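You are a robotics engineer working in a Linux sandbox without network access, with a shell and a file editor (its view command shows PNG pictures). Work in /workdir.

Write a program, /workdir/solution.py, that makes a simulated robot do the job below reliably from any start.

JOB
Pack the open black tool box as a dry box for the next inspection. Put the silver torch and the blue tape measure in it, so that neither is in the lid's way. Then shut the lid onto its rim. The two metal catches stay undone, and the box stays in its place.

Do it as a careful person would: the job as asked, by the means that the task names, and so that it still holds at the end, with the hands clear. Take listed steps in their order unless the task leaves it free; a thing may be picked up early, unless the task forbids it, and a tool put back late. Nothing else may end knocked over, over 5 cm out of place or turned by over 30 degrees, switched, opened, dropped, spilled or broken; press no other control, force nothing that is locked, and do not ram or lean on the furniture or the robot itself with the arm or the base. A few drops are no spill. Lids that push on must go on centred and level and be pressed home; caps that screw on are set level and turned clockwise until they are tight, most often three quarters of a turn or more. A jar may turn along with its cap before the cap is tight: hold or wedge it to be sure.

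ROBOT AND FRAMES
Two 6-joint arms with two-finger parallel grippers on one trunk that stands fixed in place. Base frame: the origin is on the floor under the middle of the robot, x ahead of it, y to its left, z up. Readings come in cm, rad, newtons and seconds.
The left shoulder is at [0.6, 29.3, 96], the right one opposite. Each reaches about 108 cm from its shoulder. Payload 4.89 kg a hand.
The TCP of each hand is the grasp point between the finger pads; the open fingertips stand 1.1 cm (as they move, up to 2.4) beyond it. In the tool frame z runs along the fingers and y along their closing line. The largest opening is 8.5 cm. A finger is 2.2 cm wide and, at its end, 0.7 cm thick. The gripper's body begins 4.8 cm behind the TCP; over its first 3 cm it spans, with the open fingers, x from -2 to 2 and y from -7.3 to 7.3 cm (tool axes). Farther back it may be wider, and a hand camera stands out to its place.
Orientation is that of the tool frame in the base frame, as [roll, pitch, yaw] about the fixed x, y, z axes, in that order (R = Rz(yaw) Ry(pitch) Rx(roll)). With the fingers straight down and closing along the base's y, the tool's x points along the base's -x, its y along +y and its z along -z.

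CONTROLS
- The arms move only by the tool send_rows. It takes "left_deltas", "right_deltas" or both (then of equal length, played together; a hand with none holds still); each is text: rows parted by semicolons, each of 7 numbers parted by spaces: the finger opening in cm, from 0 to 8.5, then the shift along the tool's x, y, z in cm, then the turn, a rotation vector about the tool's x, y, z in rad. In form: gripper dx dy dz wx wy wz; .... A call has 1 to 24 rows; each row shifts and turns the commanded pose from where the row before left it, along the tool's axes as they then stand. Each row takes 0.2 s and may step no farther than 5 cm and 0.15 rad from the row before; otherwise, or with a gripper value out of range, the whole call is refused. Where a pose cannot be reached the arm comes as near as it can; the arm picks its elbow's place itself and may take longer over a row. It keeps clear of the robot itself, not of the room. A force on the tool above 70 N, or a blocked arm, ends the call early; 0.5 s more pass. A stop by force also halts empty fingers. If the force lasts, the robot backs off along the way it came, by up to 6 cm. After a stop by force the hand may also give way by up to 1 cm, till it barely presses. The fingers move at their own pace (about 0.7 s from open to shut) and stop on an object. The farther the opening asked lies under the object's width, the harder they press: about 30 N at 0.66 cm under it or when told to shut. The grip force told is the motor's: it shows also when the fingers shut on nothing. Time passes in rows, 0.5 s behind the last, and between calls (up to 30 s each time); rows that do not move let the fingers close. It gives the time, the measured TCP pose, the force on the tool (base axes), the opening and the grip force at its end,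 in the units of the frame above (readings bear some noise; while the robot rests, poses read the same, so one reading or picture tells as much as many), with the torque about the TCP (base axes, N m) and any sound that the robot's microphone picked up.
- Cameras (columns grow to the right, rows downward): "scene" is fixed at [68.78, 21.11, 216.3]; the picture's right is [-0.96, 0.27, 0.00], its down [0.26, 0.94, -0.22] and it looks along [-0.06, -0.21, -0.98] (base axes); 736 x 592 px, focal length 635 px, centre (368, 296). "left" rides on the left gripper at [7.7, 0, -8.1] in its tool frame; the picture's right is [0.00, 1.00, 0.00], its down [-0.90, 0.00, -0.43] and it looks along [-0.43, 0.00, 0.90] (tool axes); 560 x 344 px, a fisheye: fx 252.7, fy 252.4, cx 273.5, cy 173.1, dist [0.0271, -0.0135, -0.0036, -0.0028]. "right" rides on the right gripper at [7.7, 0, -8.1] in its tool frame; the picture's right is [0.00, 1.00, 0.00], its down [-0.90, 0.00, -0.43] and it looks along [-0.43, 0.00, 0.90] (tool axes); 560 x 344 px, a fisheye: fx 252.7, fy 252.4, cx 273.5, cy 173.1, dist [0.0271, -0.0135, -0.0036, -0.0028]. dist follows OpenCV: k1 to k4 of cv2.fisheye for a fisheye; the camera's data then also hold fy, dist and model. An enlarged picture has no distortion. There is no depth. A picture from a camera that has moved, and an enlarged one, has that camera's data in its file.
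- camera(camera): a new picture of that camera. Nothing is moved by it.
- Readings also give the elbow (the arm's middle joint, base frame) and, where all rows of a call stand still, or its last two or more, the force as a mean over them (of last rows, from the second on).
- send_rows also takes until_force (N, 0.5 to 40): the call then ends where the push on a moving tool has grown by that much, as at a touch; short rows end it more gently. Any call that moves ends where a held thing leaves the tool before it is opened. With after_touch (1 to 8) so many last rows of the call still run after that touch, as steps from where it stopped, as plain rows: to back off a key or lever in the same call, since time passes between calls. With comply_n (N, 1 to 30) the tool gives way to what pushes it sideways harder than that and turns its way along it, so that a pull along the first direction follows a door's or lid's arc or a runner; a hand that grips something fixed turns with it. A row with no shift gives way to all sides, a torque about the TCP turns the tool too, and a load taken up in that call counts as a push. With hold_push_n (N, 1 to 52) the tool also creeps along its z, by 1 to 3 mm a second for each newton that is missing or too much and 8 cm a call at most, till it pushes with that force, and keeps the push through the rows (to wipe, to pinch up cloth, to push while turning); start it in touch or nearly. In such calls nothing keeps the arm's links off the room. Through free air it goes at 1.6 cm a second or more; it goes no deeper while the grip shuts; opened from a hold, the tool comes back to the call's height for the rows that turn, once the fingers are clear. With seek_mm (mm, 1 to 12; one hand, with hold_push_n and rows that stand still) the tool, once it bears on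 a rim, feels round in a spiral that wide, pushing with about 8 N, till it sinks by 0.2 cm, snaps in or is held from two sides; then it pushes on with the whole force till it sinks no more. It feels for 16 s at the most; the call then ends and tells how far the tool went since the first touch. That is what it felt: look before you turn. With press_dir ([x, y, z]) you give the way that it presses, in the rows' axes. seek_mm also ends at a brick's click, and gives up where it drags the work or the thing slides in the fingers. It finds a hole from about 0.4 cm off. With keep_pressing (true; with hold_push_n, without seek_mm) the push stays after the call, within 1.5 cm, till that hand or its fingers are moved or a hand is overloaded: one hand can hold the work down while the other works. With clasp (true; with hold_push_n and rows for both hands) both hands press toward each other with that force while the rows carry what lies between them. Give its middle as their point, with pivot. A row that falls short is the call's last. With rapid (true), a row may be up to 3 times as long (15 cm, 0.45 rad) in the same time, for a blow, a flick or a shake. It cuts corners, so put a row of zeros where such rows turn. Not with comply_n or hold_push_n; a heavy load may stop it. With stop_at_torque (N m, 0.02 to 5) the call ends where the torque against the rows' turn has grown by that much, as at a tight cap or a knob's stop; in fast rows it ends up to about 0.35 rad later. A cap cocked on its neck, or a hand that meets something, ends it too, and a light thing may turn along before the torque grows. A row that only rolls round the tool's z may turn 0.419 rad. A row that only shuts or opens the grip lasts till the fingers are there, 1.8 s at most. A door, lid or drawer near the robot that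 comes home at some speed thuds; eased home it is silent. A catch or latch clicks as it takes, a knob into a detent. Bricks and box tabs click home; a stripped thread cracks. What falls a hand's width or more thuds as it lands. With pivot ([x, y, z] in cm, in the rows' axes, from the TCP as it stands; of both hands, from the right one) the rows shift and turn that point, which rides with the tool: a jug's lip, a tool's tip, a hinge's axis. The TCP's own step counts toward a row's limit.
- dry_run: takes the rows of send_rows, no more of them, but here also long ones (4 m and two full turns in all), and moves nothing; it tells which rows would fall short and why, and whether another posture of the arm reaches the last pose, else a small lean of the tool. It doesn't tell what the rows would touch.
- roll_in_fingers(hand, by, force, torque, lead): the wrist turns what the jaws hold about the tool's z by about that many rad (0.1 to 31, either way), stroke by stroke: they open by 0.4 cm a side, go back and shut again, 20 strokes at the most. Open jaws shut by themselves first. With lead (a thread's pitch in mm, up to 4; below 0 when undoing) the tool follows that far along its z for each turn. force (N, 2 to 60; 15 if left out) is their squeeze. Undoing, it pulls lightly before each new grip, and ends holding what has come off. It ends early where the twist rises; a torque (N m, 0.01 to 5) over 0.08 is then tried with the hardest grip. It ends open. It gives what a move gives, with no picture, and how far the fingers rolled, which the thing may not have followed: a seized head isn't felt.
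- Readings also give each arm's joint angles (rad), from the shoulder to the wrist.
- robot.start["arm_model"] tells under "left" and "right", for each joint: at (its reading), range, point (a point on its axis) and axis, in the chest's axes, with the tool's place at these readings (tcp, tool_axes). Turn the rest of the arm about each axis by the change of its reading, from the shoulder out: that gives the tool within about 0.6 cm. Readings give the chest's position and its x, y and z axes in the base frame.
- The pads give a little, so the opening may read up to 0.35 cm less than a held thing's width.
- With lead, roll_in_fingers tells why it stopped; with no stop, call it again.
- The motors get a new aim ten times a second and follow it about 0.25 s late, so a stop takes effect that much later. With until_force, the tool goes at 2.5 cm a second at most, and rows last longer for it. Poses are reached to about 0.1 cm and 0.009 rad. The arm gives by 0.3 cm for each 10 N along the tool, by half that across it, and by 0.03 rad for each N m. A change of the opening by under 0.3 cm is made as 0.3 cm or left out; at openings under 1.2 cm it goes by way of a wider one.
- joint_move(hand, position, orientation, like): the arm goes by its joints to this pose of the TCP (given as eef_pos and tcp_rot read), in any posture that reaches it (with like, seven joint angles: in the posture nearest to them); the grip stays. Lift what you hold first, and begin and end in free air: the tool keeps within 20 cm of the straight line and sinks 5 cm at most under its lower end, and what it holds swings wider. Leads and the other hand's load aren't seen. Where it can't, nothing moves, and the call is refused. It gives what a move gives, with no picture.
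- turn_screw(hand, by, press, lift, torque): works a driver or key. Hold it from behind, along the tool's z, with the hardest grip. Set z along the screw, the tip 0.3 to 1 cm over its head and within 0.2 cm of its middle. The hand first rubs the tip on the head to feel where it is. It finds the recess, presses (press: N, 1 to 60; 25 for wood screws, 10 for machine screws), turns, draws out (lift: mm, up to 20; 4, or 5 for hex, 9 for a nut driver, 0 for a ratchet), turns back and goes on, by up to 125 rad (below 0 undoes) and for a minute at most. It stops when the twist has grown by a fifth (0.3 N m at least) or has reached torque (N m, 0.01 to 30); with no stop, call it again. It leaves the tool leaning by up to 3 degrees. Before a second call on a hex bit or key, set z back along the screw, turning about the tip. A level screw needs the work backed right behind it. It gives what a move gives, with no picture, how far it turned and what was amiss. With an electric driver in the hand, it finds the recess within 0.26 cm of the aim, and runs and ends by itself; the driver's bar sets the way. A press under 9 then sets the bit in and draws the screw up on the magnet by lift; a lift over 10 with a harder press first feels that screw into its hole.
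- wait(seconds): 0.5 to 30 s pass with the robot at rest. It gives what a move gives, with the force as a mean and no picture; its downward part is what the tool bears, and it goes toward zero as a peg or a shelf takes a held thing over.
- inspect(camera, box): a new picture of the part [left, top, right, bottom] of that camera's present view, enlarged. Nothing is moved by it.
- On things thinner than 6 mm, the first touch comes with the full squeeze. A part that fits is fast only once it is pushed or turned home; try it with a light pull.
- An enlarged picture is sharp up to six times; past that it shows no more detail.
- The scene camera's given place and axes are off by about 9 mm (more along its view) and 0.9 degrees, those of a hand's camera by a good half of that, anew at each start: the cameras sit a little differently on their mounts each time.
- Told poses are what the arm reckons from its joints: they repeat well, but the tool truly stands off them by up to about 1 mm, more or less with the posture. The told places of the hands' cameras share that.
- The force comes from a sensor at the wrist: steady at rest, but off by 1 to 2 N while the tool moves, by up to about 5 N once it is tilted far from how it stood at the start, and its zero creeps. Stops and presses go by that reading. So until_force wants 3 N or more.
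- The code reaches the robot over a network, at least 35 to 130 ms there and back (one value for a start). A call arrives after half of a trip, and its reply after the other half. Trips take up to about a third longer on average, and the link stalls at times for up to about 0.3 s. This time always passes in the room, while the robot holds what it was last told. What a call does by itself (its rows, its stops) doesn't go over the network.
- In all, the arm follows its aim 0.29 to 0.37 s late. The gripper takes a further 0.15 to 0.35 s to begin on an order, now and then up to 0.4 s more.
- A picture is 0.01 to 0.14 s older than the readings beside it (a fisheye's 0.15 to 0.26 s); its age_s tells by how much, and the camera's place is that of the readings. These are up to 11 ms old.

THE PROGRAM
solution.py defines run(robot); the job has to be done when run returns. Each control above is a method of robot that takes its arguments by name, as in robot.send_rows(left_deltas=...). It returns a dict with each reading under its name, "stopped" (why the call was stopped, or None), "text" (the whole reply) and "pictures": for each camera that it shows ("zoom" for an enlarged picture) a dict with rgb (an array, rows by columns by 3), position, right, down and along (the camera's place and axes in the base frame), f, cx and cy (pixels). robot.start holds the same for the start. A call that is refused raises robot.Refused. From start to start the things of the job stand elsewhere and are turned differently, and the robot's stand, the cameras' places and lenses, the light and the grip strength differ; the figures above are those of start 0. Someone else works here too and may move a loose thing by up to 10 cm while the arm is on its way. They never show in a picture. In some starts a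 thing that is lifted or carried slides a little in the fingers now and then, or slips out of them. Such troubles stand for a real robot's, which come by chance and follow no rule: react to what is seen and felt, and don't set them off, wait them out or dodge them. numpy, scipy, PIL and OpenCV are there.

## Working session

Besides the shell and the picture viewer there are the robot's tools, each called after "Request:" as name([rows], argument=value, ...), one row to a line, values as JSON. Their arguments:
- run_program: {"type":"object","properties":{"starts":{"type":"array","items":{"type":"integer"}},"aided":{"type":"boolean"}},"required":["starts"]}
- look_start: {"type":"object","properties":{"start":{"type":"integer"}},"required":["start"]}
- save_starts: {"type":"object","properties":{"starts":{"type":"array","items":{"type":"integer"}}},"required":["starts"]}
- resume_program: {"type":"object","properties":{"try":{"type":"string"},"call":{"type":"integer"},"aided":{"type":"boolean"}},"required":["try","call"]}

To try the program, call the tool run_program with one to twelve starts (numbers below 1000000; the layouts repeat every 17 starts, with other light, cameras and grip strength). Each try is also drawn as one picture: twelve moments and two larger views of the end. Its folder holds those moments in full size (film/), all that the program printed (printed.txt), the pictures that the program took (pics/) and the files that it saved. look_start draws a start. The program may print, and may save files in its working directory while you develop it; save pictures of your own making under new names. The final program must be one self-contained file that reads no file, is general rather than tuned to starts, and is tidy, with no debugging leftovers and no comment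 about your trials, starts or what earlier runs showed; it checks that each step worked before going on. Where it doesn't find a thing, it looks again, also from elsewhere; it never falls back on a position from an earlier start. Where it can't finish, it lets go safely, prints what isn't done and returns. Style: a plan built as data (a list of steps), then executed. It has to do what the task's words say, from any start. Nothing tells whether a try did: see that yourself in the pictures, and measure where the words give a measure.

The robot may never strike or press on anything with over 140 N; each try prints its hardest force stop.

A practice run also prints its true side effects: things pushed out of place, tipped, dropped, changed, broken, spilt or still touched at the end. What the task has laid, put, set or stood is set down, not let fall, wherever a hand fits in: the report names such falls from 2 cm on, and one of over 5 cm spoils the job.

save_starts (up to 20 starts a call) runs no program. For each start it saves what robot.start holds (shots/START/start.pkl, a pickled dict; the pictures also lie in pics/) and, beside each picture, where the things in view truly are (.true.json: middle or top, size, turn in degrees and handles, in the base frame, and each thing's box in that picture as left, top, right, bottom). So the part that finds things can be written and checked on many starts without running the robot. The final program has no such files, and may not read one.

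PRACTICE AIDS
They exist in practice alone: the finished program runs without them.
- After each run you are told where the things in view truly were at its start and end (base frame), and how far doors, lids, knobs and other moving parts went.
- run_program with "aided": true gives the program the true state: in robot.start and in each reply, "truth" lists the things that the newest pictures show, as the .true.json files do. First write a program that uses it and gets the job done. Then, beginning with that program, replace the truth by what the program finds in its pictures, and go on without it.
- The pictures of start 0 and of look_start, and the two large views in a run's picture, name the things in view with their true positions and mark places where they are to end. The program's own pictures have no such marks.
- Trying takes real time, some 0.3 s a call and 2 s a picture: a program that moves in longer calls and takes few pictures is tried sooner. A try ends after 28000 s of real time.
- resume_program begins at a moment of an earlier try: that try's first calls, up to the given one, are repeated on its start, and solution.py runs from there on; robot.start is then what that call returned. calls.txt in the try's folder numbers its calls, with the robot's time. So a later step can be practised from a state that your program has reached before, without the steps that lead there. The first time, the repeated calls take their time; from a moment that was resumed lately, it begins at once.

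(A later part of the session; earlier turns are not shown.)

```bash
cd /workdir; cat src/50_grasp.py src/55_lid.py src/70_body.py src/75_eyes.py
```

```text
# ---------------------------------------------------------------- planning the moves

STANDOFF = 9.0
WAY_POSES = 4
DETOUR = 1.5     # cost of setting a thing down on the way to the box


def ways_out(poses, top):
    """Three ways from each pose up to a height: back then up, straight back, and straight up."""
    back = -poses[:, :3, 2]
    part = np.arange(1, WAY_POSES + 1)[:, None] / WAY_POSES
    ways = []
    for first, second in ((back, 0 * back + UP), (back, back), (0 * back + UP, 0 * back + UP)):
        near = STANDOFF * first[:, None]
        rest = np.maximum(top - poses[:, 2, 3] - near[:, 0, 2], 0.1) / np.maximum(second[:, 2], 0.2)
        offsets = np.concatenate([0 * near, part * near, near + part * (rest[:, None] * second)[:, None]], 1)
        ways.append(shifted(poses[:, None], offsets))
    return np.stack(ways, 1)


def grips(form, opening):
    """Tool poses in the thing's frame, with the thing's pose in the tool frame and a cost for each."""
    found = []
    for number, hold in enumerate(form.holds):
        for pitch, roll, flip in grid(np.radians(form.pitches), np.radians(form.rolls), [0, np.pi]):
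            square = turn([0, 1, 0], pitch) @ np.diag([-1.0, 1, -1]) @ turn(UP, flip)
            axes = turn([1, 0, 0], roll) @ square
            corners = np.vstack([grid([-1.1, 1.1], [-w / 2 - 0.7, w / 2 + 0.7], [fingertip(w)])
                                 for w in (form.width, opening)])
            lowest = hold[2] + (corners @ axes.T)[:, 2].min()
            back = max(fingertip(form.width) - 1.7, (0.3 - lowest) / -axes[2, 2])
            cover = fingertip(form.width) - back
            sight = unit(axes @ (CAMERA_IN_TOOL[:3, 3] - [0, 0, STANDOFF]))
            if cover < 0.25 or sight[2] < 0.5:
                continue
            tool = frame(hold - back * axes[:, 2], axes)
            held = np.linalg.inv(tool if form.round else frame(hold - back * square[:, 2], square))
            cost = (0.35 * pitch ** 2 + (1.5 if form.round else 8) * roll ** 2 + 0.5 * number
                    + 0.8 * max(1.2 - cover, 0) ** 2)
            found.append((tool, held, cost))
    return [np.array(column) for column in zip(*found)]


@dataclass
class Reach:
    """A way for one hand between a contact pose (first) and free air (last)."""

    side: str
    way: np.ndarray
    opening: float
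    held: np.ndarray      # the thing's pose in the tool frame
    cost: float

    @property
    def rest(self):
        """The thing's pose while the hand is at the contact pose."""
        return self.way[0] @ self.held


def rests_in_box(room, arm, form):
    """Poses of a thing on the box's floor, with a cost each: it had best keep off the walls and leave half the box free."""
    spots = grid(np.linspace(-15, 15, 11), [-4.5, -2, 0, 2, 4.5], np.radians(np.arange(0, 360, 15)))
    rests = standing(spots[:, 0], spots[:, 1], WALL, spots[:, 2])
    balls = carried(rests, form.balls)
    spare = ([BOX_X - WALL, BOX_Y - WALL] - np.abs(balls[..., :2]) - balls[..., 3:]).min((-1, -2))
    half = np.tanh(0.15 * spots[:, 0])
    cost = 0.6 * squeeze(spare, 1.5, 4.5) + 0.25 * (1 - np.abs(half)) - 0.1 * half * room.box[1, 0] * arm.mirror[1]
    return room.box @ rests[np.isfinite(cost)], cost[np.isfinite(cost)]


def rests_on_bench(room, arms, name, form):
    """Poses of a thing on the bare bench, each with the cost of taking it on from there into the box."""
    spots = grid(np.arange(44, 86, 3.5), np.arange(-52, 53, 4.0), np.radians(np.arange(0, 360, 30)))
    rests = standing(spots[:, 0], spots[:, 1], room.bench, spots[:, 2])
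    balls = carried(rests, form.balls)
    spare = np.minimum(room.gap(balls, None, name), room.clutter.bare_round(balls[..., :3]) - balls[..., 3]).min(-1)
    rests, spare = rests[spare > 1.5], spare[spare > 1.5]
    opening = min(form.width + 2.6, FULL_OPENING)
    onward = np.full(len(rests), np.inf)
    for tool, held, wish in sorted(zip(*grips(form, opening)), key=lambda grip: grip[2])[:6]:
        ways = ways_out(rests @ tool, room.bench + CRUISE + 7)[:, 0, ::4]
        for arm in arms.values():
            drop = plan_set_down(room, arm, name, form, held, *rests_in_box(room, arm, form))
            if drop is not None:
                onward = np.minimum(onward, wish + drop.cost + room.strain(arm, ways, opening, ignore=name))
    cost = onward + 0.6 * squeeze(spare, 1.5, 6)
    return rests[cost < 3], cost[cost < 3]


def plan_set_down(room, arm, name, form, held, rests, wish, joints=None):
    """The best way to set a held thing down at one of these rests, coming from a posture; None if there is none."""
    if not len(rests):
        return None
    ways = ways_out(rests @ np.linalg.inv(held), room.bench + CRUISE + 7)
    load, opening = carried(held, form.balls), min(form.width + 1.8, FULL_OPENING)
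    if joints is not None:
        wish = wish + np.nan_to_num(np.abs(arm.inverse(ways[:, 0, 0]) - joints)) @ [0.4, 0.1, 0.1, 0.1, 0.1, 0.05]
    best = np.argsort(room.strain(arm, ways[:, 0, :1], opening, load, name) + wish)[:80]
    ways, wish = ways[best].reshape(-1, *ways.shape[2:]), np.repeat(wish[best], ways.shape[1])
    cost = room.strain(arm, ways, opening, load, name) + wish
    if not np.isfinite(cost).any():
        return None
    return Reach(arm.side, ways[cost.argmin()], opening, held, cost.min())


def pick_ups(room, arms, name):
    """All the ways to take hold of a thing, the best first."""
    seen, options = room.things[name], []
    for spare, penalty in ((2.6, 0), (1.4, 0.6)):
        opening = min(seen.form.width + spare, FULL_OPENING)
        tools, helds, wishes = grips(seen.form, opening)
        all_ways = ways_out(seen.pose @ tools, room.bench + CRUISE + 7)
        for arm in arms.values():
            cost = np.stack([room.strain(arm, ways, opening, carried(helds, seen.form.balls), name)
                             for ways in np.swapaxes(all_ways, 0, 1)], 1) + [0, 0.03, 0.06]
            cost[np.abs((seen.pose @ tools)[:, 2, 1]) > 0.05, 2] = np.inf     # rolled jaws cannot come straight down
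            total = cost.min(1) + wishes + penalty
            options += [Reach(arm.side, all_ways[i, cost[i].argmin()], opening, helds[i], total[i])
                        for i in np.flatnonzero(np.isfinite(total))]
    return sorted(options, key=lambda reach: reach.cost)


def plan_move(room, arms, name):
    """The best pick-up and set-down for a thing, or None.

    It goes into the box, unless the lid bars the arm that can take it: then it goes to where the other arm can.
    """
    form, options = room.things[name].form, pick_ups(room, arms, name)
    best, best_cost = None, np.inf
    for detour in (0, DETOUR):
        if not options or options[0].cost + detour > best_cost:
            break
        staged = rests_on_bench(room, arms, name, form) if detour else None
        for tried, pick in enumerate(options):
            if pick.cost + detour + 0.5 > best_cost or tried > (40 if best is None else 12):
                break
            arm = arms[pick.side]
            drop = plan_set_down(room, arm, name, form, pick.held, *(staged or rests_in_box(room, arm, form)), arm.inverse(pick.way[0]))
            if drop is not None and pick.cost + drop.cost + detour < best_cost:
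                best, best_cost = (pick, drop), pick.cost + drop.cost + detour
    return best


# ---------------------------------------------------------------- planning how to shut the lid


@dataclass
class Stretch:
    """Part of a way to shut the lid: tool poses, with the finger opening and the lid's angle at each."""

    kind: str
    poses: np.ndarray
    openings: np.ndarray
    angles: np.ndarray


def straight(kind, a, b, opening, angle):
    poses = between(a, b, 1.5)
    return Stretch(kind, poses, np.full(len(poses), float(opening)), np.full(len(poses), float(angle)))


def handle_way(box, lean, flip, first, last, along):
    """Pinch the carry handle and follow its arc; `first` and `last` are the hand's pitch about the bar."""
    angles = np.linspace(LID_OPEN, 0, 36)
    pitch = np.linspace(first, last, len(angles))
    axes = turn([1, 0, 0], pitch) @ turn([0, 1, 0], lean) @ np.diag([-1.0, 1, -1]) @ turn(UP, flip)
    opening = BAR_WIDTH + 2.0
    corners = grid([-1.1, 1.1], [-opening / 2 - 0.7, opening / 2 + 0.7], [0])
    room_under = BAR[2] - LID_DEPTH - 0.4 + (corners @ np.swapaxes(axes, -1, -2))[..., 2].min(-1)
    cover = min(1.4, (room_under / -axes[:, 2, 2]).min())
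    if cover < 0.8:
        return None
    poses = lid_pose(box, angles) @ frame(BAR + [along, 0, 0] + (cover - fingertip(BAR_WIDTH)) * axes[..., 2], axes)
    outside = shifted(poses[-1], -6 * poses[-1, :3, 2])
    return [straight("reach", shifted(poses[0], -7 * poses[0, :3, 2]), poses[0], opening, LID_OPEN),
            Stretch("pinch", poses[[0, 0]], np.array([opening, 0]), angles[[0, 0]]),
            Stretch("swing", poses[:-3], 0 * angles[:-3], angles[:-3]),
            Stretch("land", poses[-4:], 0 * angles[-4:], angles[-4:]),
            Stretch("release", poses[[-1, -1]], np.array([0, opening]), angles[[-1, -1]]),
            straight("leave", poses[-1], outside, opening, 0)]


def tab_way(box, lean, flip, first, last):
    """Hook the lid's tab with one finger, pull it past its balance, and let it ride down on the other.

    The pitch is the fingers' angle to the lid's plane, positive from the lid's inner side.
    """
    def hooked(pitch, opening, play):
        """Where the lower fingertip is while the upper one lies behind the tab."""
        z, y = np.array([np.cos(pitch), np.sin(pitch)]), np.array([-np.sin(pitch), np.cos(pitch)])
        return [TAB_FRONT, TAB_TOP] + z * (LID_FRONT - 0.3 - TAB_FRONT) / z[0] + (play - opening) * y

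    def bearing(pitch, tip):
        """Where the lower fingertip is while the lid rests on its pad."""
        return tip, min(TAB_UNDER + (tip - TAB_FRONT) * np.tan(pitch), max(tip - LID_FRONT - WALL, 0) * np.tan(pitch))

    def stretch(kind, keys, count):
        keys = np.array(keys)
        part = np.linspace(0, len(keys) - 1, count * (len(keys) - 1) + 1)
        angle, pitch, opening, y, z = (np.interp(part, np.arange(len(keys)), column) for column in keys.T)
        square = turn([1, 0, 0], pitch) @ axes_from(np.array([0.0, 1, 0]), np.array([-1.0, 0, 0]))
        axes = square @ turn([0, 1, 0], lean)
        tip = np.stack([0 * y, y, z], -1) - 1.1 * abs(np.sin(lean)) * square[..., 2]
        tcp = tip + opening[:, None] / 2 * square[..., 1] - fingertip(opening)[:, None] * axes[..., 2]
        return Stretch(kind, lid_pose(box, angle) @ frame(tcp, axes @ turn(UP, flip)), opening, angle)

    degree, narrow, wide = np.pi / 180, 2.7, 7.5
    under_rim, under_tab = LID_FRONT + 0.8, LID_FRONT - 0.35
    entered = (LID_OPEN, first, 4.0, *hooked(first, 4.0, 1.0))
    behind = (LID_OPEN, first, narrow, *hooked(first, narrow, 0))
    tipping = (70 * degree, 28 * degree, narrow, *hooked(28 * degree, narrow, 0))
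    caught = (55 * degree, 22 * degree, narrow, *bearing(22 * degree, under_rim))
    opened = (47 * degree, 18 * degree, wide, *bearing(18 * degree, under_rim))
    low = (13 * degree, last, wide, *bearing(last, under_rim))
    by_tab = (8 * degree, last, wide, *bearing(last, under_tab))
    shut = (0, last, wide, *bearing(last, under_tab))
    free = np.subtract(shut, (0, 0, 0, 0, 0.7))
    hook, land = stretch("hook", [entered, behind], 3), stretch("land", [by_tab, shut, free], 3)
    outside = shifted(land.poses[-1], -4 * land.poses[-1, :3, 2])
    return [straight("reach", shifted(hook.poses[0], -7 * hook.poses[0, :3, 2]), hook.poses[0], 4.0, LID_OPEN),
            hook, stretch("swing", [behind, tipping, caught, opened, low, by_tab], 10), land,
            straight("leave", land.poses[-1], outside, wide, 0),
            straight("leave", outside, shifted(outside, 8 * UP - 2 * outside[:3, 2]), wide, 0)]


def lid_options():
    """The ways to shut the lid, each as a function, its arguments and how much it is disliked."""
    options = []
    for flip in (0, np.pi):
        for lean, first, last, along in grid(np.radians([0, 20, -20, 40, -40, 55, -55]), np.radians([-30, -15, 0, 15, 30]),
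                                             np.radians([-30, -15, 0, 15, 30]), [-2.5, 2.5]):
            dislike = 0.3 * lean ** 2 + 0.3 * (first ** 2 + last ** 2) + 0.5 * abs(first - last)
            options.append((handle_way, (lean, flip, first, last, along), dislike))
        for lean, first, last in grid(np.radians([0, 15, -15, 30, -30, 42, -42]), np.radians([35, 45, 55, 62]),
                                      np.radians([-12, -22, -32])):
            dislike = 0.3 + 1.2 * lean ** 2 + 1.5 * (first - 0.8) ** 2 + (last + 0.38) ** 2
            options.append((tab_way, (lean, flip, first, last), dislike))
    return sorted(options, key=lambda option: option[2])


def plan_lid(room, arms):
    """The best hand and way to shut the lid, as the side, the way's function and its arguments; None if there is none."""
    best, best_cost = None, np.inf
    for make, arguments, dislike in lid_options():
        if dislike >= best_cost:
            break
        way = make(room.box, *arguments)
        if way is None:
            continue
        poses, openings, angles = (np.concatenate([getattr(part, key) for part in way])
                                   for key in ("poses", "openings", "angles"))
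        for arm in arms.values():
            cost = dislike + room.strain(arm, poses[None], openings, lid=angles, touching=True)[0]
            if cost < best_cost:
                best, best_cost = (arm.side, make, arguments), cost
    return best


# ---------------------------------------------------------------- moving

ROWS_A_CALL = 24


def paced(poses, openings, step, angle):
    """The way through these poses, cut into even rows of at most this step and angle."""
    moves = np.linalg.inv(poses[:-1]) @ poses[1:]
    spins = Rotation.from_matrix(moves[:, :3, :3]).as_rotvec()
    rows = np.maximum(np.linalg.norm(moves[:, :3, 3], axis=1) / step, np.linalg.norm(spins, axis=1) / angle)
    rows = np.concatenate([[0], np.cumsum(np.maximum(rows, np.abs(np.diff(openings))) + 1e-6)])
    at = np.interp(np.linspace(0, rows[-1], int(np.ceil(rows[-1])) + 1)[1:], rows, np.arange(len(poses)))
    leg = np.minimum(at.astype(int), len(moves) - 1)
    part = (at - leg)[:, None]
    return (poses[leg] @ frame(part * moves[leg, :3, 3], Rotation.from_rotvec(part * spins[leg]).as_matrix()),
            np.interp(at, np.arange(len(poses)), openings))


class Body:
    """The robot's arms: their readings, and moves along given tool poses."""

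    def __init__(self, robot, room):
        self.robot, self.room, self.reading = robot, room, robot.start
        self.arms = {side: Arm(side, robot.start) for side in SIDES}
        self.asked = dict.fromkeys(SIDES, FULL_OPENING)
        self.trails = {side: [] for side in SIDES}
        for side in SIDES:
            self.note_rest(side)

    def note_rest(self, side):
        """Tell the room where this arm waits while the other works."""
        hand = carried(self.pose(side), np.array([[0, 0, -4, 7.0], [2, 0, -13, 8.0]]))
        self.room.arms[side] = np.vstack([self.arms[side].forward(self.joints(side))[1][::2], hand])

    def pose(self, side):
        return frame(self.reading[side + "_eef_pos"], Rotation.from_euler("xyz", self.reading[side + "_tcp_rot"]).as_matrix())

    def joints(self, side):
        return np.delete(self.reading[side + "_joint angles"], 2)

    def width(self, side):
        return self.reading[side + "_grip_width"]

    def force(self, side):
        return np.array(self.reading[side + "_ft_force"])

    def balls(self):
        """Balls that fill both arms and hands."""
        return np.vstack([part for side, arm in self.arms.items() for part in (
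            arm.forward(self.joints(side))[1], carried(self.pose(side), hand_balls(self.width(side))))])

    def send(self, side, poses, openings, **options):
        """One call that takes the tool through these poses, a row each; gives why it was stopped, or None."""
        moves = np.linalg.inv(np.concatenate([self.pose(side)[None], poses[:-1]])) @ poses
        rows = np.column_stack([openings, moves[:, :3, 3], Rotation.from_matrix(moves[:, :3, :3]).as_rotvec()])
        text = "; ".join(" ".join(f"{value:.4f}" for value in row) for row in rows)
        self.reading = self.robot.send_rows(**{side + "_deltas": text}, **options)
        self.asked[side] = openings[-1]
        return self.reading["stopped"]

    def follow(self, side, poses, openings=None, step=3.5, angle=0.12, **options):
        """Take the tool through these poses; gives why it was stopped, or None."""
        poses = np.concatenate([self.pose(side)[None], np.reshape(poses, (-1, 4, 4))])
        openings = np.broadcast_to(self.asked[side] if openings is None else openings, len(poses) - 1)
        poses, openings = paced(poses, np.concatenate([openings[:1], openings]), step, angle)
        poses, openings = np.concatenate([poses, poses[-1:]]), np.append(openings, openings[-1])
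        for part in np.array_split(np.arange(len(poses)), -(-len(poses) // ROWS_A_CALL)):
            stopped = self.send(side, poses[part], openings[part], **options)
            if stopped or np.linalg.norm(self.pose(side)[:3, 3] - poses[part[-1], :3, 3]) > 1.2:
                return stopped or "fell short"
        return None

    def grip(self, side, opening):
        """Move the fingers and give them time to get there."""
        return self.send(side, np.stack([self.pose(side)] * 3), np.full(3, float(opening)))

    def settle(self):
        self.reading = self.robot.wait(seconds=0.5)

    def glide(self, side, goal, load=None):
        """Go to a pose in free air by a free route; gives why it was stopped, or None."""
        arm = self.arms[side]
        way = RoadMap(self.room, arm, self.joints(side), arm.inverse(goal), self.width(side), load).route(self.trails[side])
        if way is None:
            return "no free route"
        self.trails[side] += list(way[::10])
        return self.follow(side, arm.forward(way[1:])[0], step=3.5 if load is None else 2.5, angle=0.12 if load is None else 0.1)

    def park(self, side):
        """Take a hand out of the way, beside its shoulder."""
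        home = frame([28, 50, 130] * self.arms[side].mirror, np.diag([-1.0, 1, -1]))
        if np.linalg.norm(self.pose(side)[:3, 3] - home[:3, 3]) > 2:
            stopped = self.glide(side, home) and self.glide(side, home)
            if stopped:
                raise Trouble(f"the {side} arm did not get out of the way ({stopped})")
            self.note_rest(side)
            self.trails[side].clear()

    def travel(self, side, goal, load=None):
        """Glide to a pose once the other arm is out of the way."""
        self.park(SIDES[side == "left"])
        return self.glide(side, goal, load)


# ---------------------------------------------------------------- looking

GAZE = unit([-0.2, 0, 1])     # in the tool frame: the middle of what its camera sees beside the fingers


def viewpoints(room, arm, target, distances, unhidden):
    """Tool poses in free air from which the arm's camera sees a point, and the cost of each."""
    far, tilt, bearing, spin = grid(distances, np.radians([8, 22, 35, 48]), np.radians(np.arange(0, 360, 30)),
                                    np.radians(np.arange(0, 360, 30))).T
    sight = np.column_stack([np.sin(tilt) * np.cos(bearing), np.sin(tilt) * np.sin(bearing), -np.cos(tilt)])
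    axes = axes_from(sight, np.column_stack([np.cos(spin), np.sin(spin), 0 * spin])) @ axes_from(GAZE, np.eye(3)[0]).T
    poses = frame(target - far[:, None] * sight - axes @ CAMERA_IN_TOOL[:3, 3], axes)
    hands = carried(poses, hand_balls(FULL_OPENING))
    roomy = (hands[..., 2] - hands[..., 3]).min(-1) > room.bench + CRUISE
    roomy &= (room.gap(hands, arm.side).min(-1) > 5) & (np.abs(poses[:, 1, 3]) < 62) & (poses[:, 0, 3] > 25)
    if unhidden:
        rays = target - np.linspace(0.1, 1, 40)[:, None, None] * far[:, None] * sight
        roomy &= room.box_distance(rays).min(0) > 1.5
    cost = room.strain(arm, poses[roomy, None], FULL_OPENING)
    return poses[roomy][cost < 0.5], (cost + 1.2 * tilt[roomy] ** 2)[cost < 0.5]


class Eyes:
    """The cameras, with what has been learnt about their mounts."""

    def __init__(self, body):
        self.body = body
        self.mounts = {"scene": Mount([0.9, 0.9, 1.3], 0.9), **{side: Mount([0.5, 0.5, 0.5], 0.5) for side in SIDES}}

    def first_views(self):
        return [View(self.body.robot.start["pictures"][camera], mount, self.body.balls())
                for camera, mount in self.mounts.items()]

    def look(self, camera):
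        self.body.settle()
        return View(self.body.robot.camera(camera=camera)["pictures"][camera], self.mounts[camera], self.body.balls())

    def look_round(self, side, target, distances, count, unhidden=False):
        """Views of a point by one hand's camera, from places and with turns as unlike as the arm allows."""
        arm, views, taken = self.body.arms[side], [], []
        poses, cost = viewpoints(self.body.room, arm, target, distances, unhidden)
        for _ in range(min(count, len(poses))):
            worth = -cost - 0.05 * np.abs(arm.inverse(poses) - self.body.joints(side)).sum(-1)
            if taken:
                worth += np.min([np.linalg.norm(poses[:, :3, 3] - pose[:3, 3], axis=1).clip(0, 30) / 30
                                 + np.linalg.norm(poses[:, :3, 0] - pose[:3, 0], axis=1).clip(0, 1.5) for pose in taken], 0)
            taken.append(poses[np.argmax(worth)])
            if not self.body.travel(side, taken[-1]):
                views.append(self.look(side))
        return views
```

```bash
cd /workdir; cat src/60_view.py src/65_findbox.py src/67_findthings.py src/68_clutter.py; cat dev/common.py dev/sheet.py
```

```text
# ---------------------------------------------------------------- pictures


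def ramp(value, zero, one):
    return np.clip((value - zero) / (one - zero), 0, 1)


class View:
    """A picture, its camera's geometry, and maps of what its pixels look like."""

    def __init__(self, picture, mount, robot_balls):
        self.told = frame(picture["position"], axes_from(picture["along"], np.array(picture["right"])))
        self.mount = mount
        self.focal = np.array([picture["f"], picture.get("fy", picture["f"])])
        self.centre = np.array([picture["cx"], picture["cy"]]) - 0.5
        self.dist = picture["dist"] if picture.get("model") == "fisheye" else None
        self.rgb = np.asarray(picture["rgb"])
        self.clear = self.unhidden(robot_balls)
        self.maps = self.classify()

    @property
    def pose(self):
        return self.told @ self.mount.pose

    def pixels(self, points, pose=None):
        seen = local(self.pose if pose is None else pose, points)
        if self.dist is None:
            return self.centre + self.focal * seen[..., :2] / np.maximum(seen[..., 2:], 1e-3)
        angle = np.minimum(np.arctan2(np.hypot(seen[..., 0], seen[..., 1]), seen[..., 2]), 1.4)
        radius = angle * np.polyval([*self.dist[::-1], 1], angle ** 2)
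        return self.centre + self.focal * unit(seen[..., :2]) * radius[..., None]

    def on_level(self, pixels, height):
        """Where the rays of these pixels meet a level plane."""
        flat = (np.asarray(pixels, float) - self.centre) / self.focal
        rays = np.concatenate([flat, np.ones_like(flat[..., :1])], -1)
        if self.dist is not None:
            angles = np.linspace(0, 1.4, 200)
            angle = np.interp(np.linalg.norm(flat, axis=-1), angles * np.polyval([*self.dist[::-1], 1], angles ** 2), angles)
            rays = np.concatenate([unit(flat) * np.sin(angle)[..., None], np.cos(angle)[..., None]], -1)
        rays, eye = rays @ self.pose[:3, :3].T, self.pose[:3, 3]
        return eye + rays * (height - eye[2]) / np.minimum(rays[..., 2:], -1e-3)

    def sample(self, image, pixels):
        """Values of a map at fractional pixels; zero outside the picture."""
        return ndimage.map_coordinates(image, [pixels[..., 1], pixels[..., 0]], order=1)

    def unhidden(self, balls):
        """1 where neither the robot nor the lens's rim hides the scene."""
        clear = np.ones(self.rgb.shape[:2], np.float32)
        if self.dist is not None:
            rows, columns = np.indices(clear.shape)
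            clear[np.hypot(columns - self.centre[0], rows - self.centre[1]) > 1.05 * self.focal[0]] = 0
        seen = local(self.pose, balls[:, :3])
        far = np.linalg.norm(seen, axis=1)
        for (u, v), radius, distance, depth in zip(self.pixels(balls[:, :3]), balls[:, 3], far, seen[:, 2]):
            if depth > radius + 1:
                size = self.focal[0] * ((radius + 0.7) / distance + 0.012)
                cv2.circle(clear, (int(u), int(v)), int(size), 0, -1)
        return clear

    def classify(self):
        """Maps from 0 to 1, scaled by the bench's own colour so that the light drops out."""
        smooth = cv2.GaussianBlur(self.rgb.astype(np.float32), (0, 0), 0.7)
        red, green, blue = np.moveaxis(np.log(smooth + 12), -1, 0)
        warmth, tint, light = red - blue, green - (red + blue) / 2, np.exp((red + green + blue) / 3) - 12
        wood = (self.clear > 0) & (warmth > 0.24) & (light > 70)
        wood_warmth, wood_light = 0.38, 150.0
        if wood.sum() > 2000:
            wood &= light >= np.percentile(light[wood], 60)
            wood_warmth, wood_light = np.median(warmth[wood]), np.median(light[wood])
        warmth, light = warmth / wood_warmth, light / wood_light
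        grey = ramp(warmth, 0.8, 0.45)
        neutral = grey * ramp(warmth, -0.7, -0.35) * ramp(tint, 0.12, 0.07)
        return {"grey": grey, "red": smooth[..., 0], "light": light,
                "wood": (1 - grey) * ramp(light, 0.5, 0.75),
                "black": neutral * ramp(light, 0.8, 0.55),
                "silver": neutral * ramp(light, 0.35, 0.65),
                "blue": ramp(warmth, -0.55, -1.0) * ramp(tint, 0.02, -0.02)}

    def cover(self, parts):
        """1 on the pixels that these convex parts cover."""
        cover = np.zeros_like(self.clear)
        for part in parts:
            pixels = self.pixels(np.vstack([part, outline(part, self.pose[:3, 3])]))
            cv2.fillConvexPoly(cover, cv2.convexHull(np.round(pixels).astype(np.int32)), 1)
        return cover

    def beside_box(self, room):
        """1 on the pixels that show neither the robot nor the box."""
        return self.clear * (1 - self.cover(box_parts(room.box, room.lid, 0.3) + box_fittings(room.box, room.lid)))

    def into_box(self, room):
        """1 on the pixels that show the box's inside."""
        mouth = placed(room.box, rounded_slab(BOX_X - WALL, BOX_Y - WALL, 1, BOX_Z))
        return self.clear * self.cover([mouth]) * (1 - self.cover(box_parts(room.box, room.lid)[1:]))


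def across_sight(points, eye, towards):
    """Points projected from the eye onto a plane that faces it."""
    seen = (points - eye) @ axes_from(towards - eye, np.array([0.8, 0.6, 0.01]))
    return (seen[:, :2] / np.maximum(seen[:, 2:], 1e-3)).astype(np.float32)


def outline(part, eye, step=1.0):
    """Points all round the outline of a convex part, as the eye sees it."""
    corners = part[cv2.convexHull(across_sight(part, eye, part.mean(0)), returnPoints=False)[:, 0]]
    corners = np.vstack([corners, corners[:1]])
    along = np.concatenate([[0], np.cumsum(np.linalg.norm(np.diff(corners, axis=0), axis=1))])
    return np.column_stack([np.interp(np.arange(0, along[-1], step), along, column) for column in corners.T])


class Mount:
    """How far a camera truly sits off its told place: a shift and a turn in its own axes."""

    def __init__(self, shift_spread, turn_spread):
        self.spread = np.array([*shift_spread, *[np.radians(turn_spread)] * 3])
        self.error = np.zeros(6)

    @property
    def pose(self):
        return frame(self.error[:3], Rotation.from_rotvec(self.error[3:]).as_matrix())


# ---------------------------------------------------------------- finding the box

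BENCH_GUESS = 93.0     # a bench of working height; the outline fit measures it


def box_guesses(views, count=6):
    """Rough poses at which black fills the open box's shape, with silver where its catches would be."""
    shell = np.vstack([grid([-18.5, -6, 6, 18.5], [-9.3, 0, 8], [1.5, 11.5]),
                       placed(lid_pose(np.eye(4), LID_OPEN), grid([-18.5, -6, 6, 18.5], [-20.5, -11, -3], [0.5, 4.2]))])
    catches = grid([-CATCH_X, CATCH_X], [-13.5], [9])
    spots = grid(np.arange(45, 96, 2.0), np.arange(-40, 41, 2.0), np.radians(np.arange(0, 360, 8)))
    poses = standing(spots[:, 0], spots[:, 1], BENCH_GUESS, spots[:, 2])
    score = np.zeros(len(poses))
    for view in views:
        blur = 0.9 * view.focal[0] / np.linalg.norm(view.pose[:3, 3] - [70, 0, 105])
        for colour, points, weight in (("black", shell, 1.0), ("silver", catches, 0.25)):
            evidence = cv2.GaussianBlur((view.maps[colour] - 0.6) * view.clear, (0, 0), blur)
            alive = score >= np.percentile(score, 80)
            score[alive] += weight * (view.sample(evidence, view.pixels(placed(poses[alive], points))).mean(-1) + 1)
    guesses = []
    for _ in range(count):
        best = np.argmax(score)
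        guesses.append(poses[best])
        score[(np.linalg.norm(spots[:, :2] - spots[best, :2], axis=1) < 7) & (np.cos(spots[:, 2] - spots[best, 2]) > 0.93)] = -9
    return guesses


def match_outline(view, box, angle, reach):
    """Edges of the picture within `reach` cm of the box's outline.

    Gives outline points in the box's frame, the edge pixel and the outward normal for each,
    and the number of outline points that were in view.
    """
    eye, parts, found, in_view = view.pose[:3, 3], box_parts(box, angle), [], 0
    fittings = box_fittings(box, angle)
    for part, other in zip(parts, parts[::-1]):
        points = outline(part, eye)
        pixels = view.pixels(points)
        normal = unit(np.roll(pixels, -1, 0) - np.roll(pixels, 1, 0)) @ [[0, -1], [1, 0]]
        normal *= np.sign(dot(normal, pixels - view.pixels(part.mean(0))).sum())
        span = np.maximum(reach * view.focal[0] / np.linalg.norm(points - eye, axis=1), 2.5)
        free = cv2.erode(view.clear * (1 - view.cover([other] + fittings)), np.ones((5, 5)), borderValue=0)
        keep = view.sample(free, pixels) > 0.99
        in_view += keep.sum()
        points, pixels, normal, span = points[keep], pixels[keep], normal[keep], span[keep]
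        steps = np.arange(-np.ceil(span.max(initial=3)) - 1, np.ceil(span.max(initial=3)) + 1.1, 0.5)
        line = pixels[:, None] + steps[:, None] * normal[:, None]
        inner, outer = (view.sample(view.maps["red"], line + side * normal[:, None]) for side in (-0.8, 0.8))
        believable = (view.sample(view.maps["black"], line - 2.5 * normal[:, None]) * view.sample(view.clear, line)
                      * (1 - 0.8 * view.sample(view.maps["black"], line + 2.5 * normal[:, None])))
        rise = np.maximum(outer - inner, 0)
        merit = rise * believable * np.exp(-0.5 * (steps / span[:, None]) ** 2) * (np.abs(steps) <= span[:, None])
        peak = merit.argmax(1)
        weight = np.maximum(rise - 0.5 * rise[np.arange(len(peak)), peak][:, None], 0) * (np.abs(steps - steps[peak, None]) < 1.6)
        offset = (weight * steps).sum(1) / (weight.sum(1) + 1e-9)
        found.append(np.hstack([local(box, points), pixels + offset[:, None] * normal, normal])[merit.max(1) > 7])
    found = np.vstack(found)
    return found[:, :3], found[:, 3:5], found[:, 5:], in_view


def fit_box(views, box, angle, reaches, mounts=()):
    """Fit the box's pose, and with it the given camera mounts, to its outline; also gives the share of it that fits."""
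    state = np.concatenate([box[:3, 3], [yaw_of(box)]] + [mount.error for mount in mounts])
    prior = np.concatenate([state[:2], [BENCH_GUESS if mounts else state[2]], state[3:4], np.zeros(6 * len(mounts))])
    spread = np.concatenate([[20, 20, 1.5 if mounts else 0.01, 1]] + [mount.spread for mount in mounts])

    def misses(trial):
        for number, mount in enumerate(mounts):
            mount.error = trial[4 + 6 * number:10 + 6 * number]
        return np.concatenate([dot(view.pixels(placed(standing(*trial[:4]), points)) - pixels, normals)
                               for view, (points, pixels, normals, _) in zip(views, matches)])

    for reach in reaches:
        matches = [match_outline(view, standing(*state[:4]), angle, reach) for view in views]
        for _ in range(3):
            miss = misses(state)
            slopes = np.column_stack([(misses(state + 1e-4 * step) - miss) / 1e-4 for step in np.eye(len(state))])
            weight = 0.15 / (1 + (miss / (0.4 + 1.5 * reach)) ** 2) ** 2
            normal = slopes.T @ (weight[:, None] * slopes) + np.diag(spread ** -2.0)
            state = state - np.linalg.solve(normal, slopes.T @ (weight * miss) + (state - prior) / spread ** 2)
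    misses(state)
    return standing(*state[:4]), outline_support(views, standing(*state[:4]), angle)


def outline_support(views, box, angle):
    """The share of the box's outline that the views show where it should be."""
    matches = [match_outline(view, box, angle, 0.3) for view in views]
    fitting = sum(np.sum(np.abs(dot(view.pixels(placed(box, points)) - pixels, normals)) < 1.5)
                  for view, (points, pixels, normals, _) in zip(views, matches))
    return fitting / max(sum(match[3] for match in matches), 40)


def find_box(views, mounts):
    """The open box's pose from scratch, and the share of its outline that fits."""
    results = []
    for guess in box_guesses(views):
        for mount in mounts:
            mount.error = np.zeros(6)
        box, support = fit_box(views, guess, LID_OPEN, (4, 3, 2, 1, 0.5), mounts)
        results.append((support, box, [mount.error for mount in mounts]))
    support, box, errors = max(results, key=lambda result: result[0])
    for mount, error in zip(mounts, errors):
        mount.error = error
    return box, support


# ---------------------------------------------------------------- finding the torch and the tape measure

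COLOUR_GAIN = {"silver": 1.0, "blue": 1.6}


def stencils(form, pose, eye, level, cell):
    """What the thing covers on a level plane as seen from the eye: all of it, and its coloured parts."""
    middle = int(11 / cell)
    whole, coloured = np.zeros((2, 2 * middle + 1, 2 * middle + 1), np.uint8)
    parts = [(placed(pose, corners), paint) for corners, paint in form.parts]
    for corners, paint in sorted(parts, key=lambda part: -np.linalg.norm(part[0].mean(0) - eye)):
        flat = eye[:2] + (corners[:, :2] - eye[:2]) * (level - eye[2]) / (corners[:, 2:] - eye[2])
        hull = cv2.convexHull(np.round(16 * ((flat - pose[:2, 3]) / cell + middle)).astype(np.int32))
        cv2.fillConvexPoly(whole, hull, 255, cv2.LINE_AA, 4)
        cv2.fillConvexPoly(coloured, hull, 255 * paint, cv2.LINE_AA, 4)
    return whole / np.float32(255), coloured / np.float32(255)


def contrast_kernel(inside, whole, cell):
    """Weights that reward a colour on `inside` and punish it in a band round the whole thing."""
    away = cell * cv2.distanceTransform((whole < 0.5).astype(np.uint8), cv2.DIST_L2, 3)
    band = (1 - whole) * ramp(away, 2.2, 1.0)
    return inside / max(inside.sum(), 5 / cell ** 2) - 1.3 * band / band.sum()


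def match_form(views, form, centre, radius, yaws, cell, on_bench):
    """The best fit of a form that rests near a point, over views given with their maps of usable pixels."""
    level = centre[2] + form.holds[0][2]
    steps = cell * np.arange(-int(radius / cell) - int(11 / cell), int(radius / cell) + int(11 / cell) + 1)
    plane = np.dstack([*np.meshgrid(centre[0] + steps, centre[1] + steps), np.full((len(steps),) * 2, level)])
    flats = []
    for view, usable in views:
        eye, pixels = view.pose[:3, 3], view.pixels(plane)
        known, steep = view.sample(usable, pixels), unit(eye - centre)[2]
        if steep > 0.4 and known.mean() > 0.02:
            flats.append((eye, steep ** 2 * view.focal[0] / np.linalg.norm(eye - centre), known,
                          *(known * view.sample(view.maps[key], pixels) for key in (form.colour, "grey"))))
    if all(colour.sum() * cell ** 2 < 0.4 for *_, colour, _ in flats):
        return Sighting(form, standing(*centre, 0))
    total, seen = 0.0, 0.0
    for eye, weight, known, colour, grey in flats:
        scores, shares = [], []
        for yaw in yaws:
            whole, coloured = stencils(form, standing(*centre, yaw), eye, level, cell)
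            score = cv2.matchTemplate(colour, contrast_kernel(coloured, whole, cell), cv2.TM_CCORR)
            if on_bench:
                shape = cv2.matchTemplate(grey, contrast_kernel(whole, whole, cell), cv2.TM_CCORR)
                score = np.minimum(COLOUR_GAIN[form.colour] * score + shape, 6 * score) / 2
            else:
                score *= COLOUR_GAIN[form.colour]
            scores.append(score)
            shares.append(cv2.matchTemplate(known, whole / whole.sum(), cv2.TM_CCORR))
        total, seen = total + weight * np.array(scores), seen + weight * np.array(shares)
    score = total / np.maximum(seen, 0.7 * max(flat[1] for flat in flats))
    which, row, column = np.unravel_index(np.argmax(score), score.shape)
    offset = cell * (np.array([column, row, 0]) - np.array([1, 1, 0]) * int(radius / cell))
    return Sighting(form, standing(*(centre + offset), yaws[which]), float(score.max()))


def find_thing(room, views, name, centres, radius, in_box=False):
    """The best sightings of a thing on the bench, or in the box, within a radius of any of these points; the best first."""
    views = [(view, view.into_box(room) if in_box else view.beside_box(room)) for view in views]
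    ground = room.bench + WALL * in_box
    rough = [match_form(views, form, np.array([*centre[:2], ground]), radius, np.radians(np.arange(0, 360, 15)), 0.5, not in_box)
             for centre in centres for form in FORMS[name]]
    found = []
    for seen in sorted(rough, key=lambda seen: -seen.score)[:4]:
        for reach, turns, cell in ((3, np.arange(0, 360, 12), 0.35), (1.2, grid([0, 180], np.arange(-8, 9, 2)).sum(1), 0.2)):
            seen = match_form(views, seen.form, seen.place, reach, yaw_of(seen.pose) + np.radians(turns), cell, not in_box)
        found.append(seen)
    return sorted(found, key=lambda seen: -seen.score)


class Clutter:
    """The bench's near edge, its bare parts, and the space over it that no view could see past."""

    CELL = 1.5

    def __init__(self, room, views):
        self.corner = np.array([36, -84, room.bench + 1.2])
        self.points = self.corner + self.CELL * np.moveaxis(np.indices((52, 113, 9)), 0, -1)
        self.passed, self.blocked = np.zeros((2,) + self.points.shape[:-1])
        self.edge = self.near_edge(room, views)
        self.add(room, views)

    @staticmethod
    def near_edge(room, views):
        """The line x = a + b y across which the dull floor gives way to the bright bench."""
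        lines, y = grid(np.arange(36, 70, 0.5), np.linspace(-0.2, 0.2, 21)), np.arange(-60, 61, 3.0)
        step = np.zeros(len(lines))
        for view in views:
            usable = view.beside_box(room)
            near, far = (view.pixels(np.dstack(np.broadcast_arrays(lines[:, :1] + lines[:, 1:] * y + x, y, room.bench)))
                         for x in (-1, 1))
            rise = view.sample(view.maps["wood"], far) - view.sample(view.maps["wood"], near)
            step += (rise * view.sample(usable, near) * view.sample(usable, far)).sum(1)
        return lines[np.argmax(step)]

    def inland(self, points):
        """How far points lie beyond the bench's near edge."""
        return points[..., 0] - self.edge[0] - self.edge[1] * points[..., 1]

    def add(self, room, views):
        """Count for each cell the views that see wood behind it and those that do not."""
        spikes = 1.7 * np.vstack([np.eye(3), -np.eye(3)])
        things = [np.vstack([ball[:3] + ball[3] * spikes for ball in seen.balls()]) for seen in room.things.values()]
        for seen in room.things.values():
            self.passed += cdist(self.points.reshape(-1, 3), seen.balls()[:, :3]).min(1).reshape(self.passed.shape) < 4
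        for view in views:
            pixels = view.pixels(self.points)
            known = view.sample(view.beside_box(room) * (1 - view.cover(things)), pixels)
            grey = view.sample(view.maps["grey"], pixels)
            self.passed += known * (grey < 0.2)
            self.blocked += known * grey * (unit(view.pose[:3, 3] - self.points)[..., 2] > 0.45)
        heaps = ndimage.label((self.passed < 0.2 * self.blocked) & (self.blocked > 2.3) & (self.inland(self.points) > 2))[0]
        empty = ~np.isin(heaps, heaps[..., :4][heaps[..., :4] > 0])
        empty[-1] = False
        bare = (self.passed > 0.9 + 0.7 * self.blocked) & (self.inland(self.points) > 1.5)
        self.to_heap = self.CELL * (ndimage.distance_transform_edt(empty) - 0.5)
        self.to_cover = self.CELL * (ndimage.distance_transform_edt(bare[..., :1]) - 0.5)

    def read(self, field, points):
        """A field's values at the cells nearest to these points, and how far the points lie outside the cells."""
        cells = (points - self.corner) / self.CELL
        nearest = np.clip(cells, 0, np.subtract(field.shape, 1))
        return (ndimage.map_coordinates(field, np.moveaxis(nearest, -1, 0), order=1),
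                self.CELL * np.linalg.norm(cells - nearest, axis=-1))

    def distance(self, points):
        within, outside = self.read(self.to_heap, points)
        return np.hypot(np.maximum(within, 0), outside)

    def bare_round(self, points):
        """How far the bench has been seen bare round the places under these points."""
        return self.read(self.to_cover, points)[0]


import sys,json,pickle,time; sys.path.insert(0,'/workdir/dev')
from lib import *
np.set_printoptions(precision=2,suppress=True,linewidth=160)
def start(s):
    d=pickle.load(open(f'/workdir/shots/{s}/start.pkl','rb'))
    if 'pictures' not in d: d['pictures']={c:d[c] for c in ('scene','left','right')}
    return d
def truth(s):
    T={}
    for c in ['scene','left','right']:
        for t in json.load(open(f'/workdir/shots/{s}/pics/000_{c}.true.json'))['things']: T[t['name']]=t
    return T
def tpose(t): return frame([*t['centre'][:2],t['foot_top_z'][0]],turn(UP,np.radians(t['yaw'])))
def home(arm): return frame(np.array([28,50,130.])*arm.mirror,np.diag([-1.,1,-1]))
def mkroom(box,torch,tape,arms):
    r=Room(); r.box=box; r.things={'torch':Sighting(FORMS["torch"][0],torch),'tape measure':Sighting(FORMS["tape measure"][0],tape)}
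    for h,a in arms.items(): 
        p,l=a.forward(a.inverse(home(a))); r.arms[h]=np.vstack([l[::2],carried(p,np.array([[0,0,-4,7.],[0,0,-13,7]]))])
    return r
def reading_balls(d,arms):
    out=[]
    for h,a in arms.items():
        P=frame(d[h+'_eef_pos'],Rotation.from_euler('xyz',d[h+'_tcp_rot']).as_matrix())
        out+=[a.forward(np.delete(d[h+'_joint angles'],2))[1],carried(P,hand_balls(d[h+'_grip_width']))]
    return np.vstack(out)
def start_views(s):
    d=start(s); arms={h:Arm(h,d) for h in SIDES}; b=reading_balls(d,arms)
    return {c:View(d['pictures'][c],Mount([.9,.9,1.3],.9) if c=='scene' else Mount([.5,.5,.5],.5),b) for c in ('scene','left','right')}
import glob
def replay(run):
    """views of a logged run: list of (index,camera,View,truth)"""
    st,log=pickle.load(open(glob.glob(f'/workdir/runs/{run}*/log.pkl')[0],'rb'))
    arms={h:Arm(h,st) for h in SIDES}
    M={'scene':Mount([.9,.9,1.3],.9),'left':Mount([.5,.5,.5],.5),'right':Mount([.5,.5,.5],.5)}
    b=reading_balls(st,arms); out=[]
    for c in M: out.append((0,c,View(st['pictures'][c],M[c],b),st.get('truth')))
    for i,(name,kw,r) in enumerate(log):
        if 'left_eef_pos' in r: b=reading_balls(r,arms)
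        if name=='camera': c=kw['camera']; out.append((i+1,c,View(r['pictures'][c],M[c],b),r.get('truth')))
    return out,M,st,log
def true_box(s):
    T=truth(s%17); B=tpose(T['tool box'])@frame([0,0.41,0]); return B
def berr(b,B): return np.array([*(b[:3,3]-B[:3,3]),np.degrees((yaw_of(b)-yaw_of(B)+np.pi)%(2*np.pi)-np.pi)])
def draw_box(v,box,angle=LID_OPEN,scale=2):
    im=cv2.resize(v.rgb[:,:,::-1],None,fx=scale,fy=scale,interpolation=cv2.INTER_CUBIC)
    im=np.clip(255*(im/255.)**0.6,0,255).astype(np.uint8)
    for part in box_parts(box,angle):
        for u in v.pixels(outline(part,v.pose[:3,3])): cv2.circle(im,(int((u[0]+.5)*scale),int((u[1]+.5)*scale)),1,(0,255,0),-1)
    return im
def fitted(s):
    V,M,st,log=replay(f'01[01]_start{s}'); b,e=pickle.load(open('/workdir/dev/fits.pkl','rb'))[s]
    for c in M: M[c].error=e[c]
    r=Room(); r.box=b; return [v for _,_,v,_ in V],r,st
def terr(seen,t,name):
    e=berr(seen.pose,tpose(t)); return '%d [%5.1f %5.1f %4.0f] %.2f'%([f is seen.form for f in FORMS[name]].index(True),e[0],e[1],e[3],seen.score)
def full_room(s):
    vs,r,st=fitted(s); T=truth(s%17); arms={h:Arm(h,st) for h in SIDES}
    r2=mkroom(r.box,tpose(T['torch']),tpose(T['tape measure']),arms); r2.clutter=Clutter(r2,vs); return r2,arms,vs
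import sys,glob,cv2
from viz import tile
d=sys.argv[1]; fs=sorted(glob.glob(d+'/pics/*.png')); 
a,b=(int(sys.argv[2]),int(sys.argv[3])) if len(sys.argv)>3 else (0,999)
fs=[f for f in fs if 'scene' not in f and a<=int(f.split('/')[-1][:3])<=b]
ims=[]
for f in fs:
    im=cv2.imread(f); cv2.putText(im,f.split('/')[-1],(5,20),0,0.6,(0,255,0),2); ims.append(im)
cv2.imwrite('/workdir/view/a.png',tile(ims,3))
```

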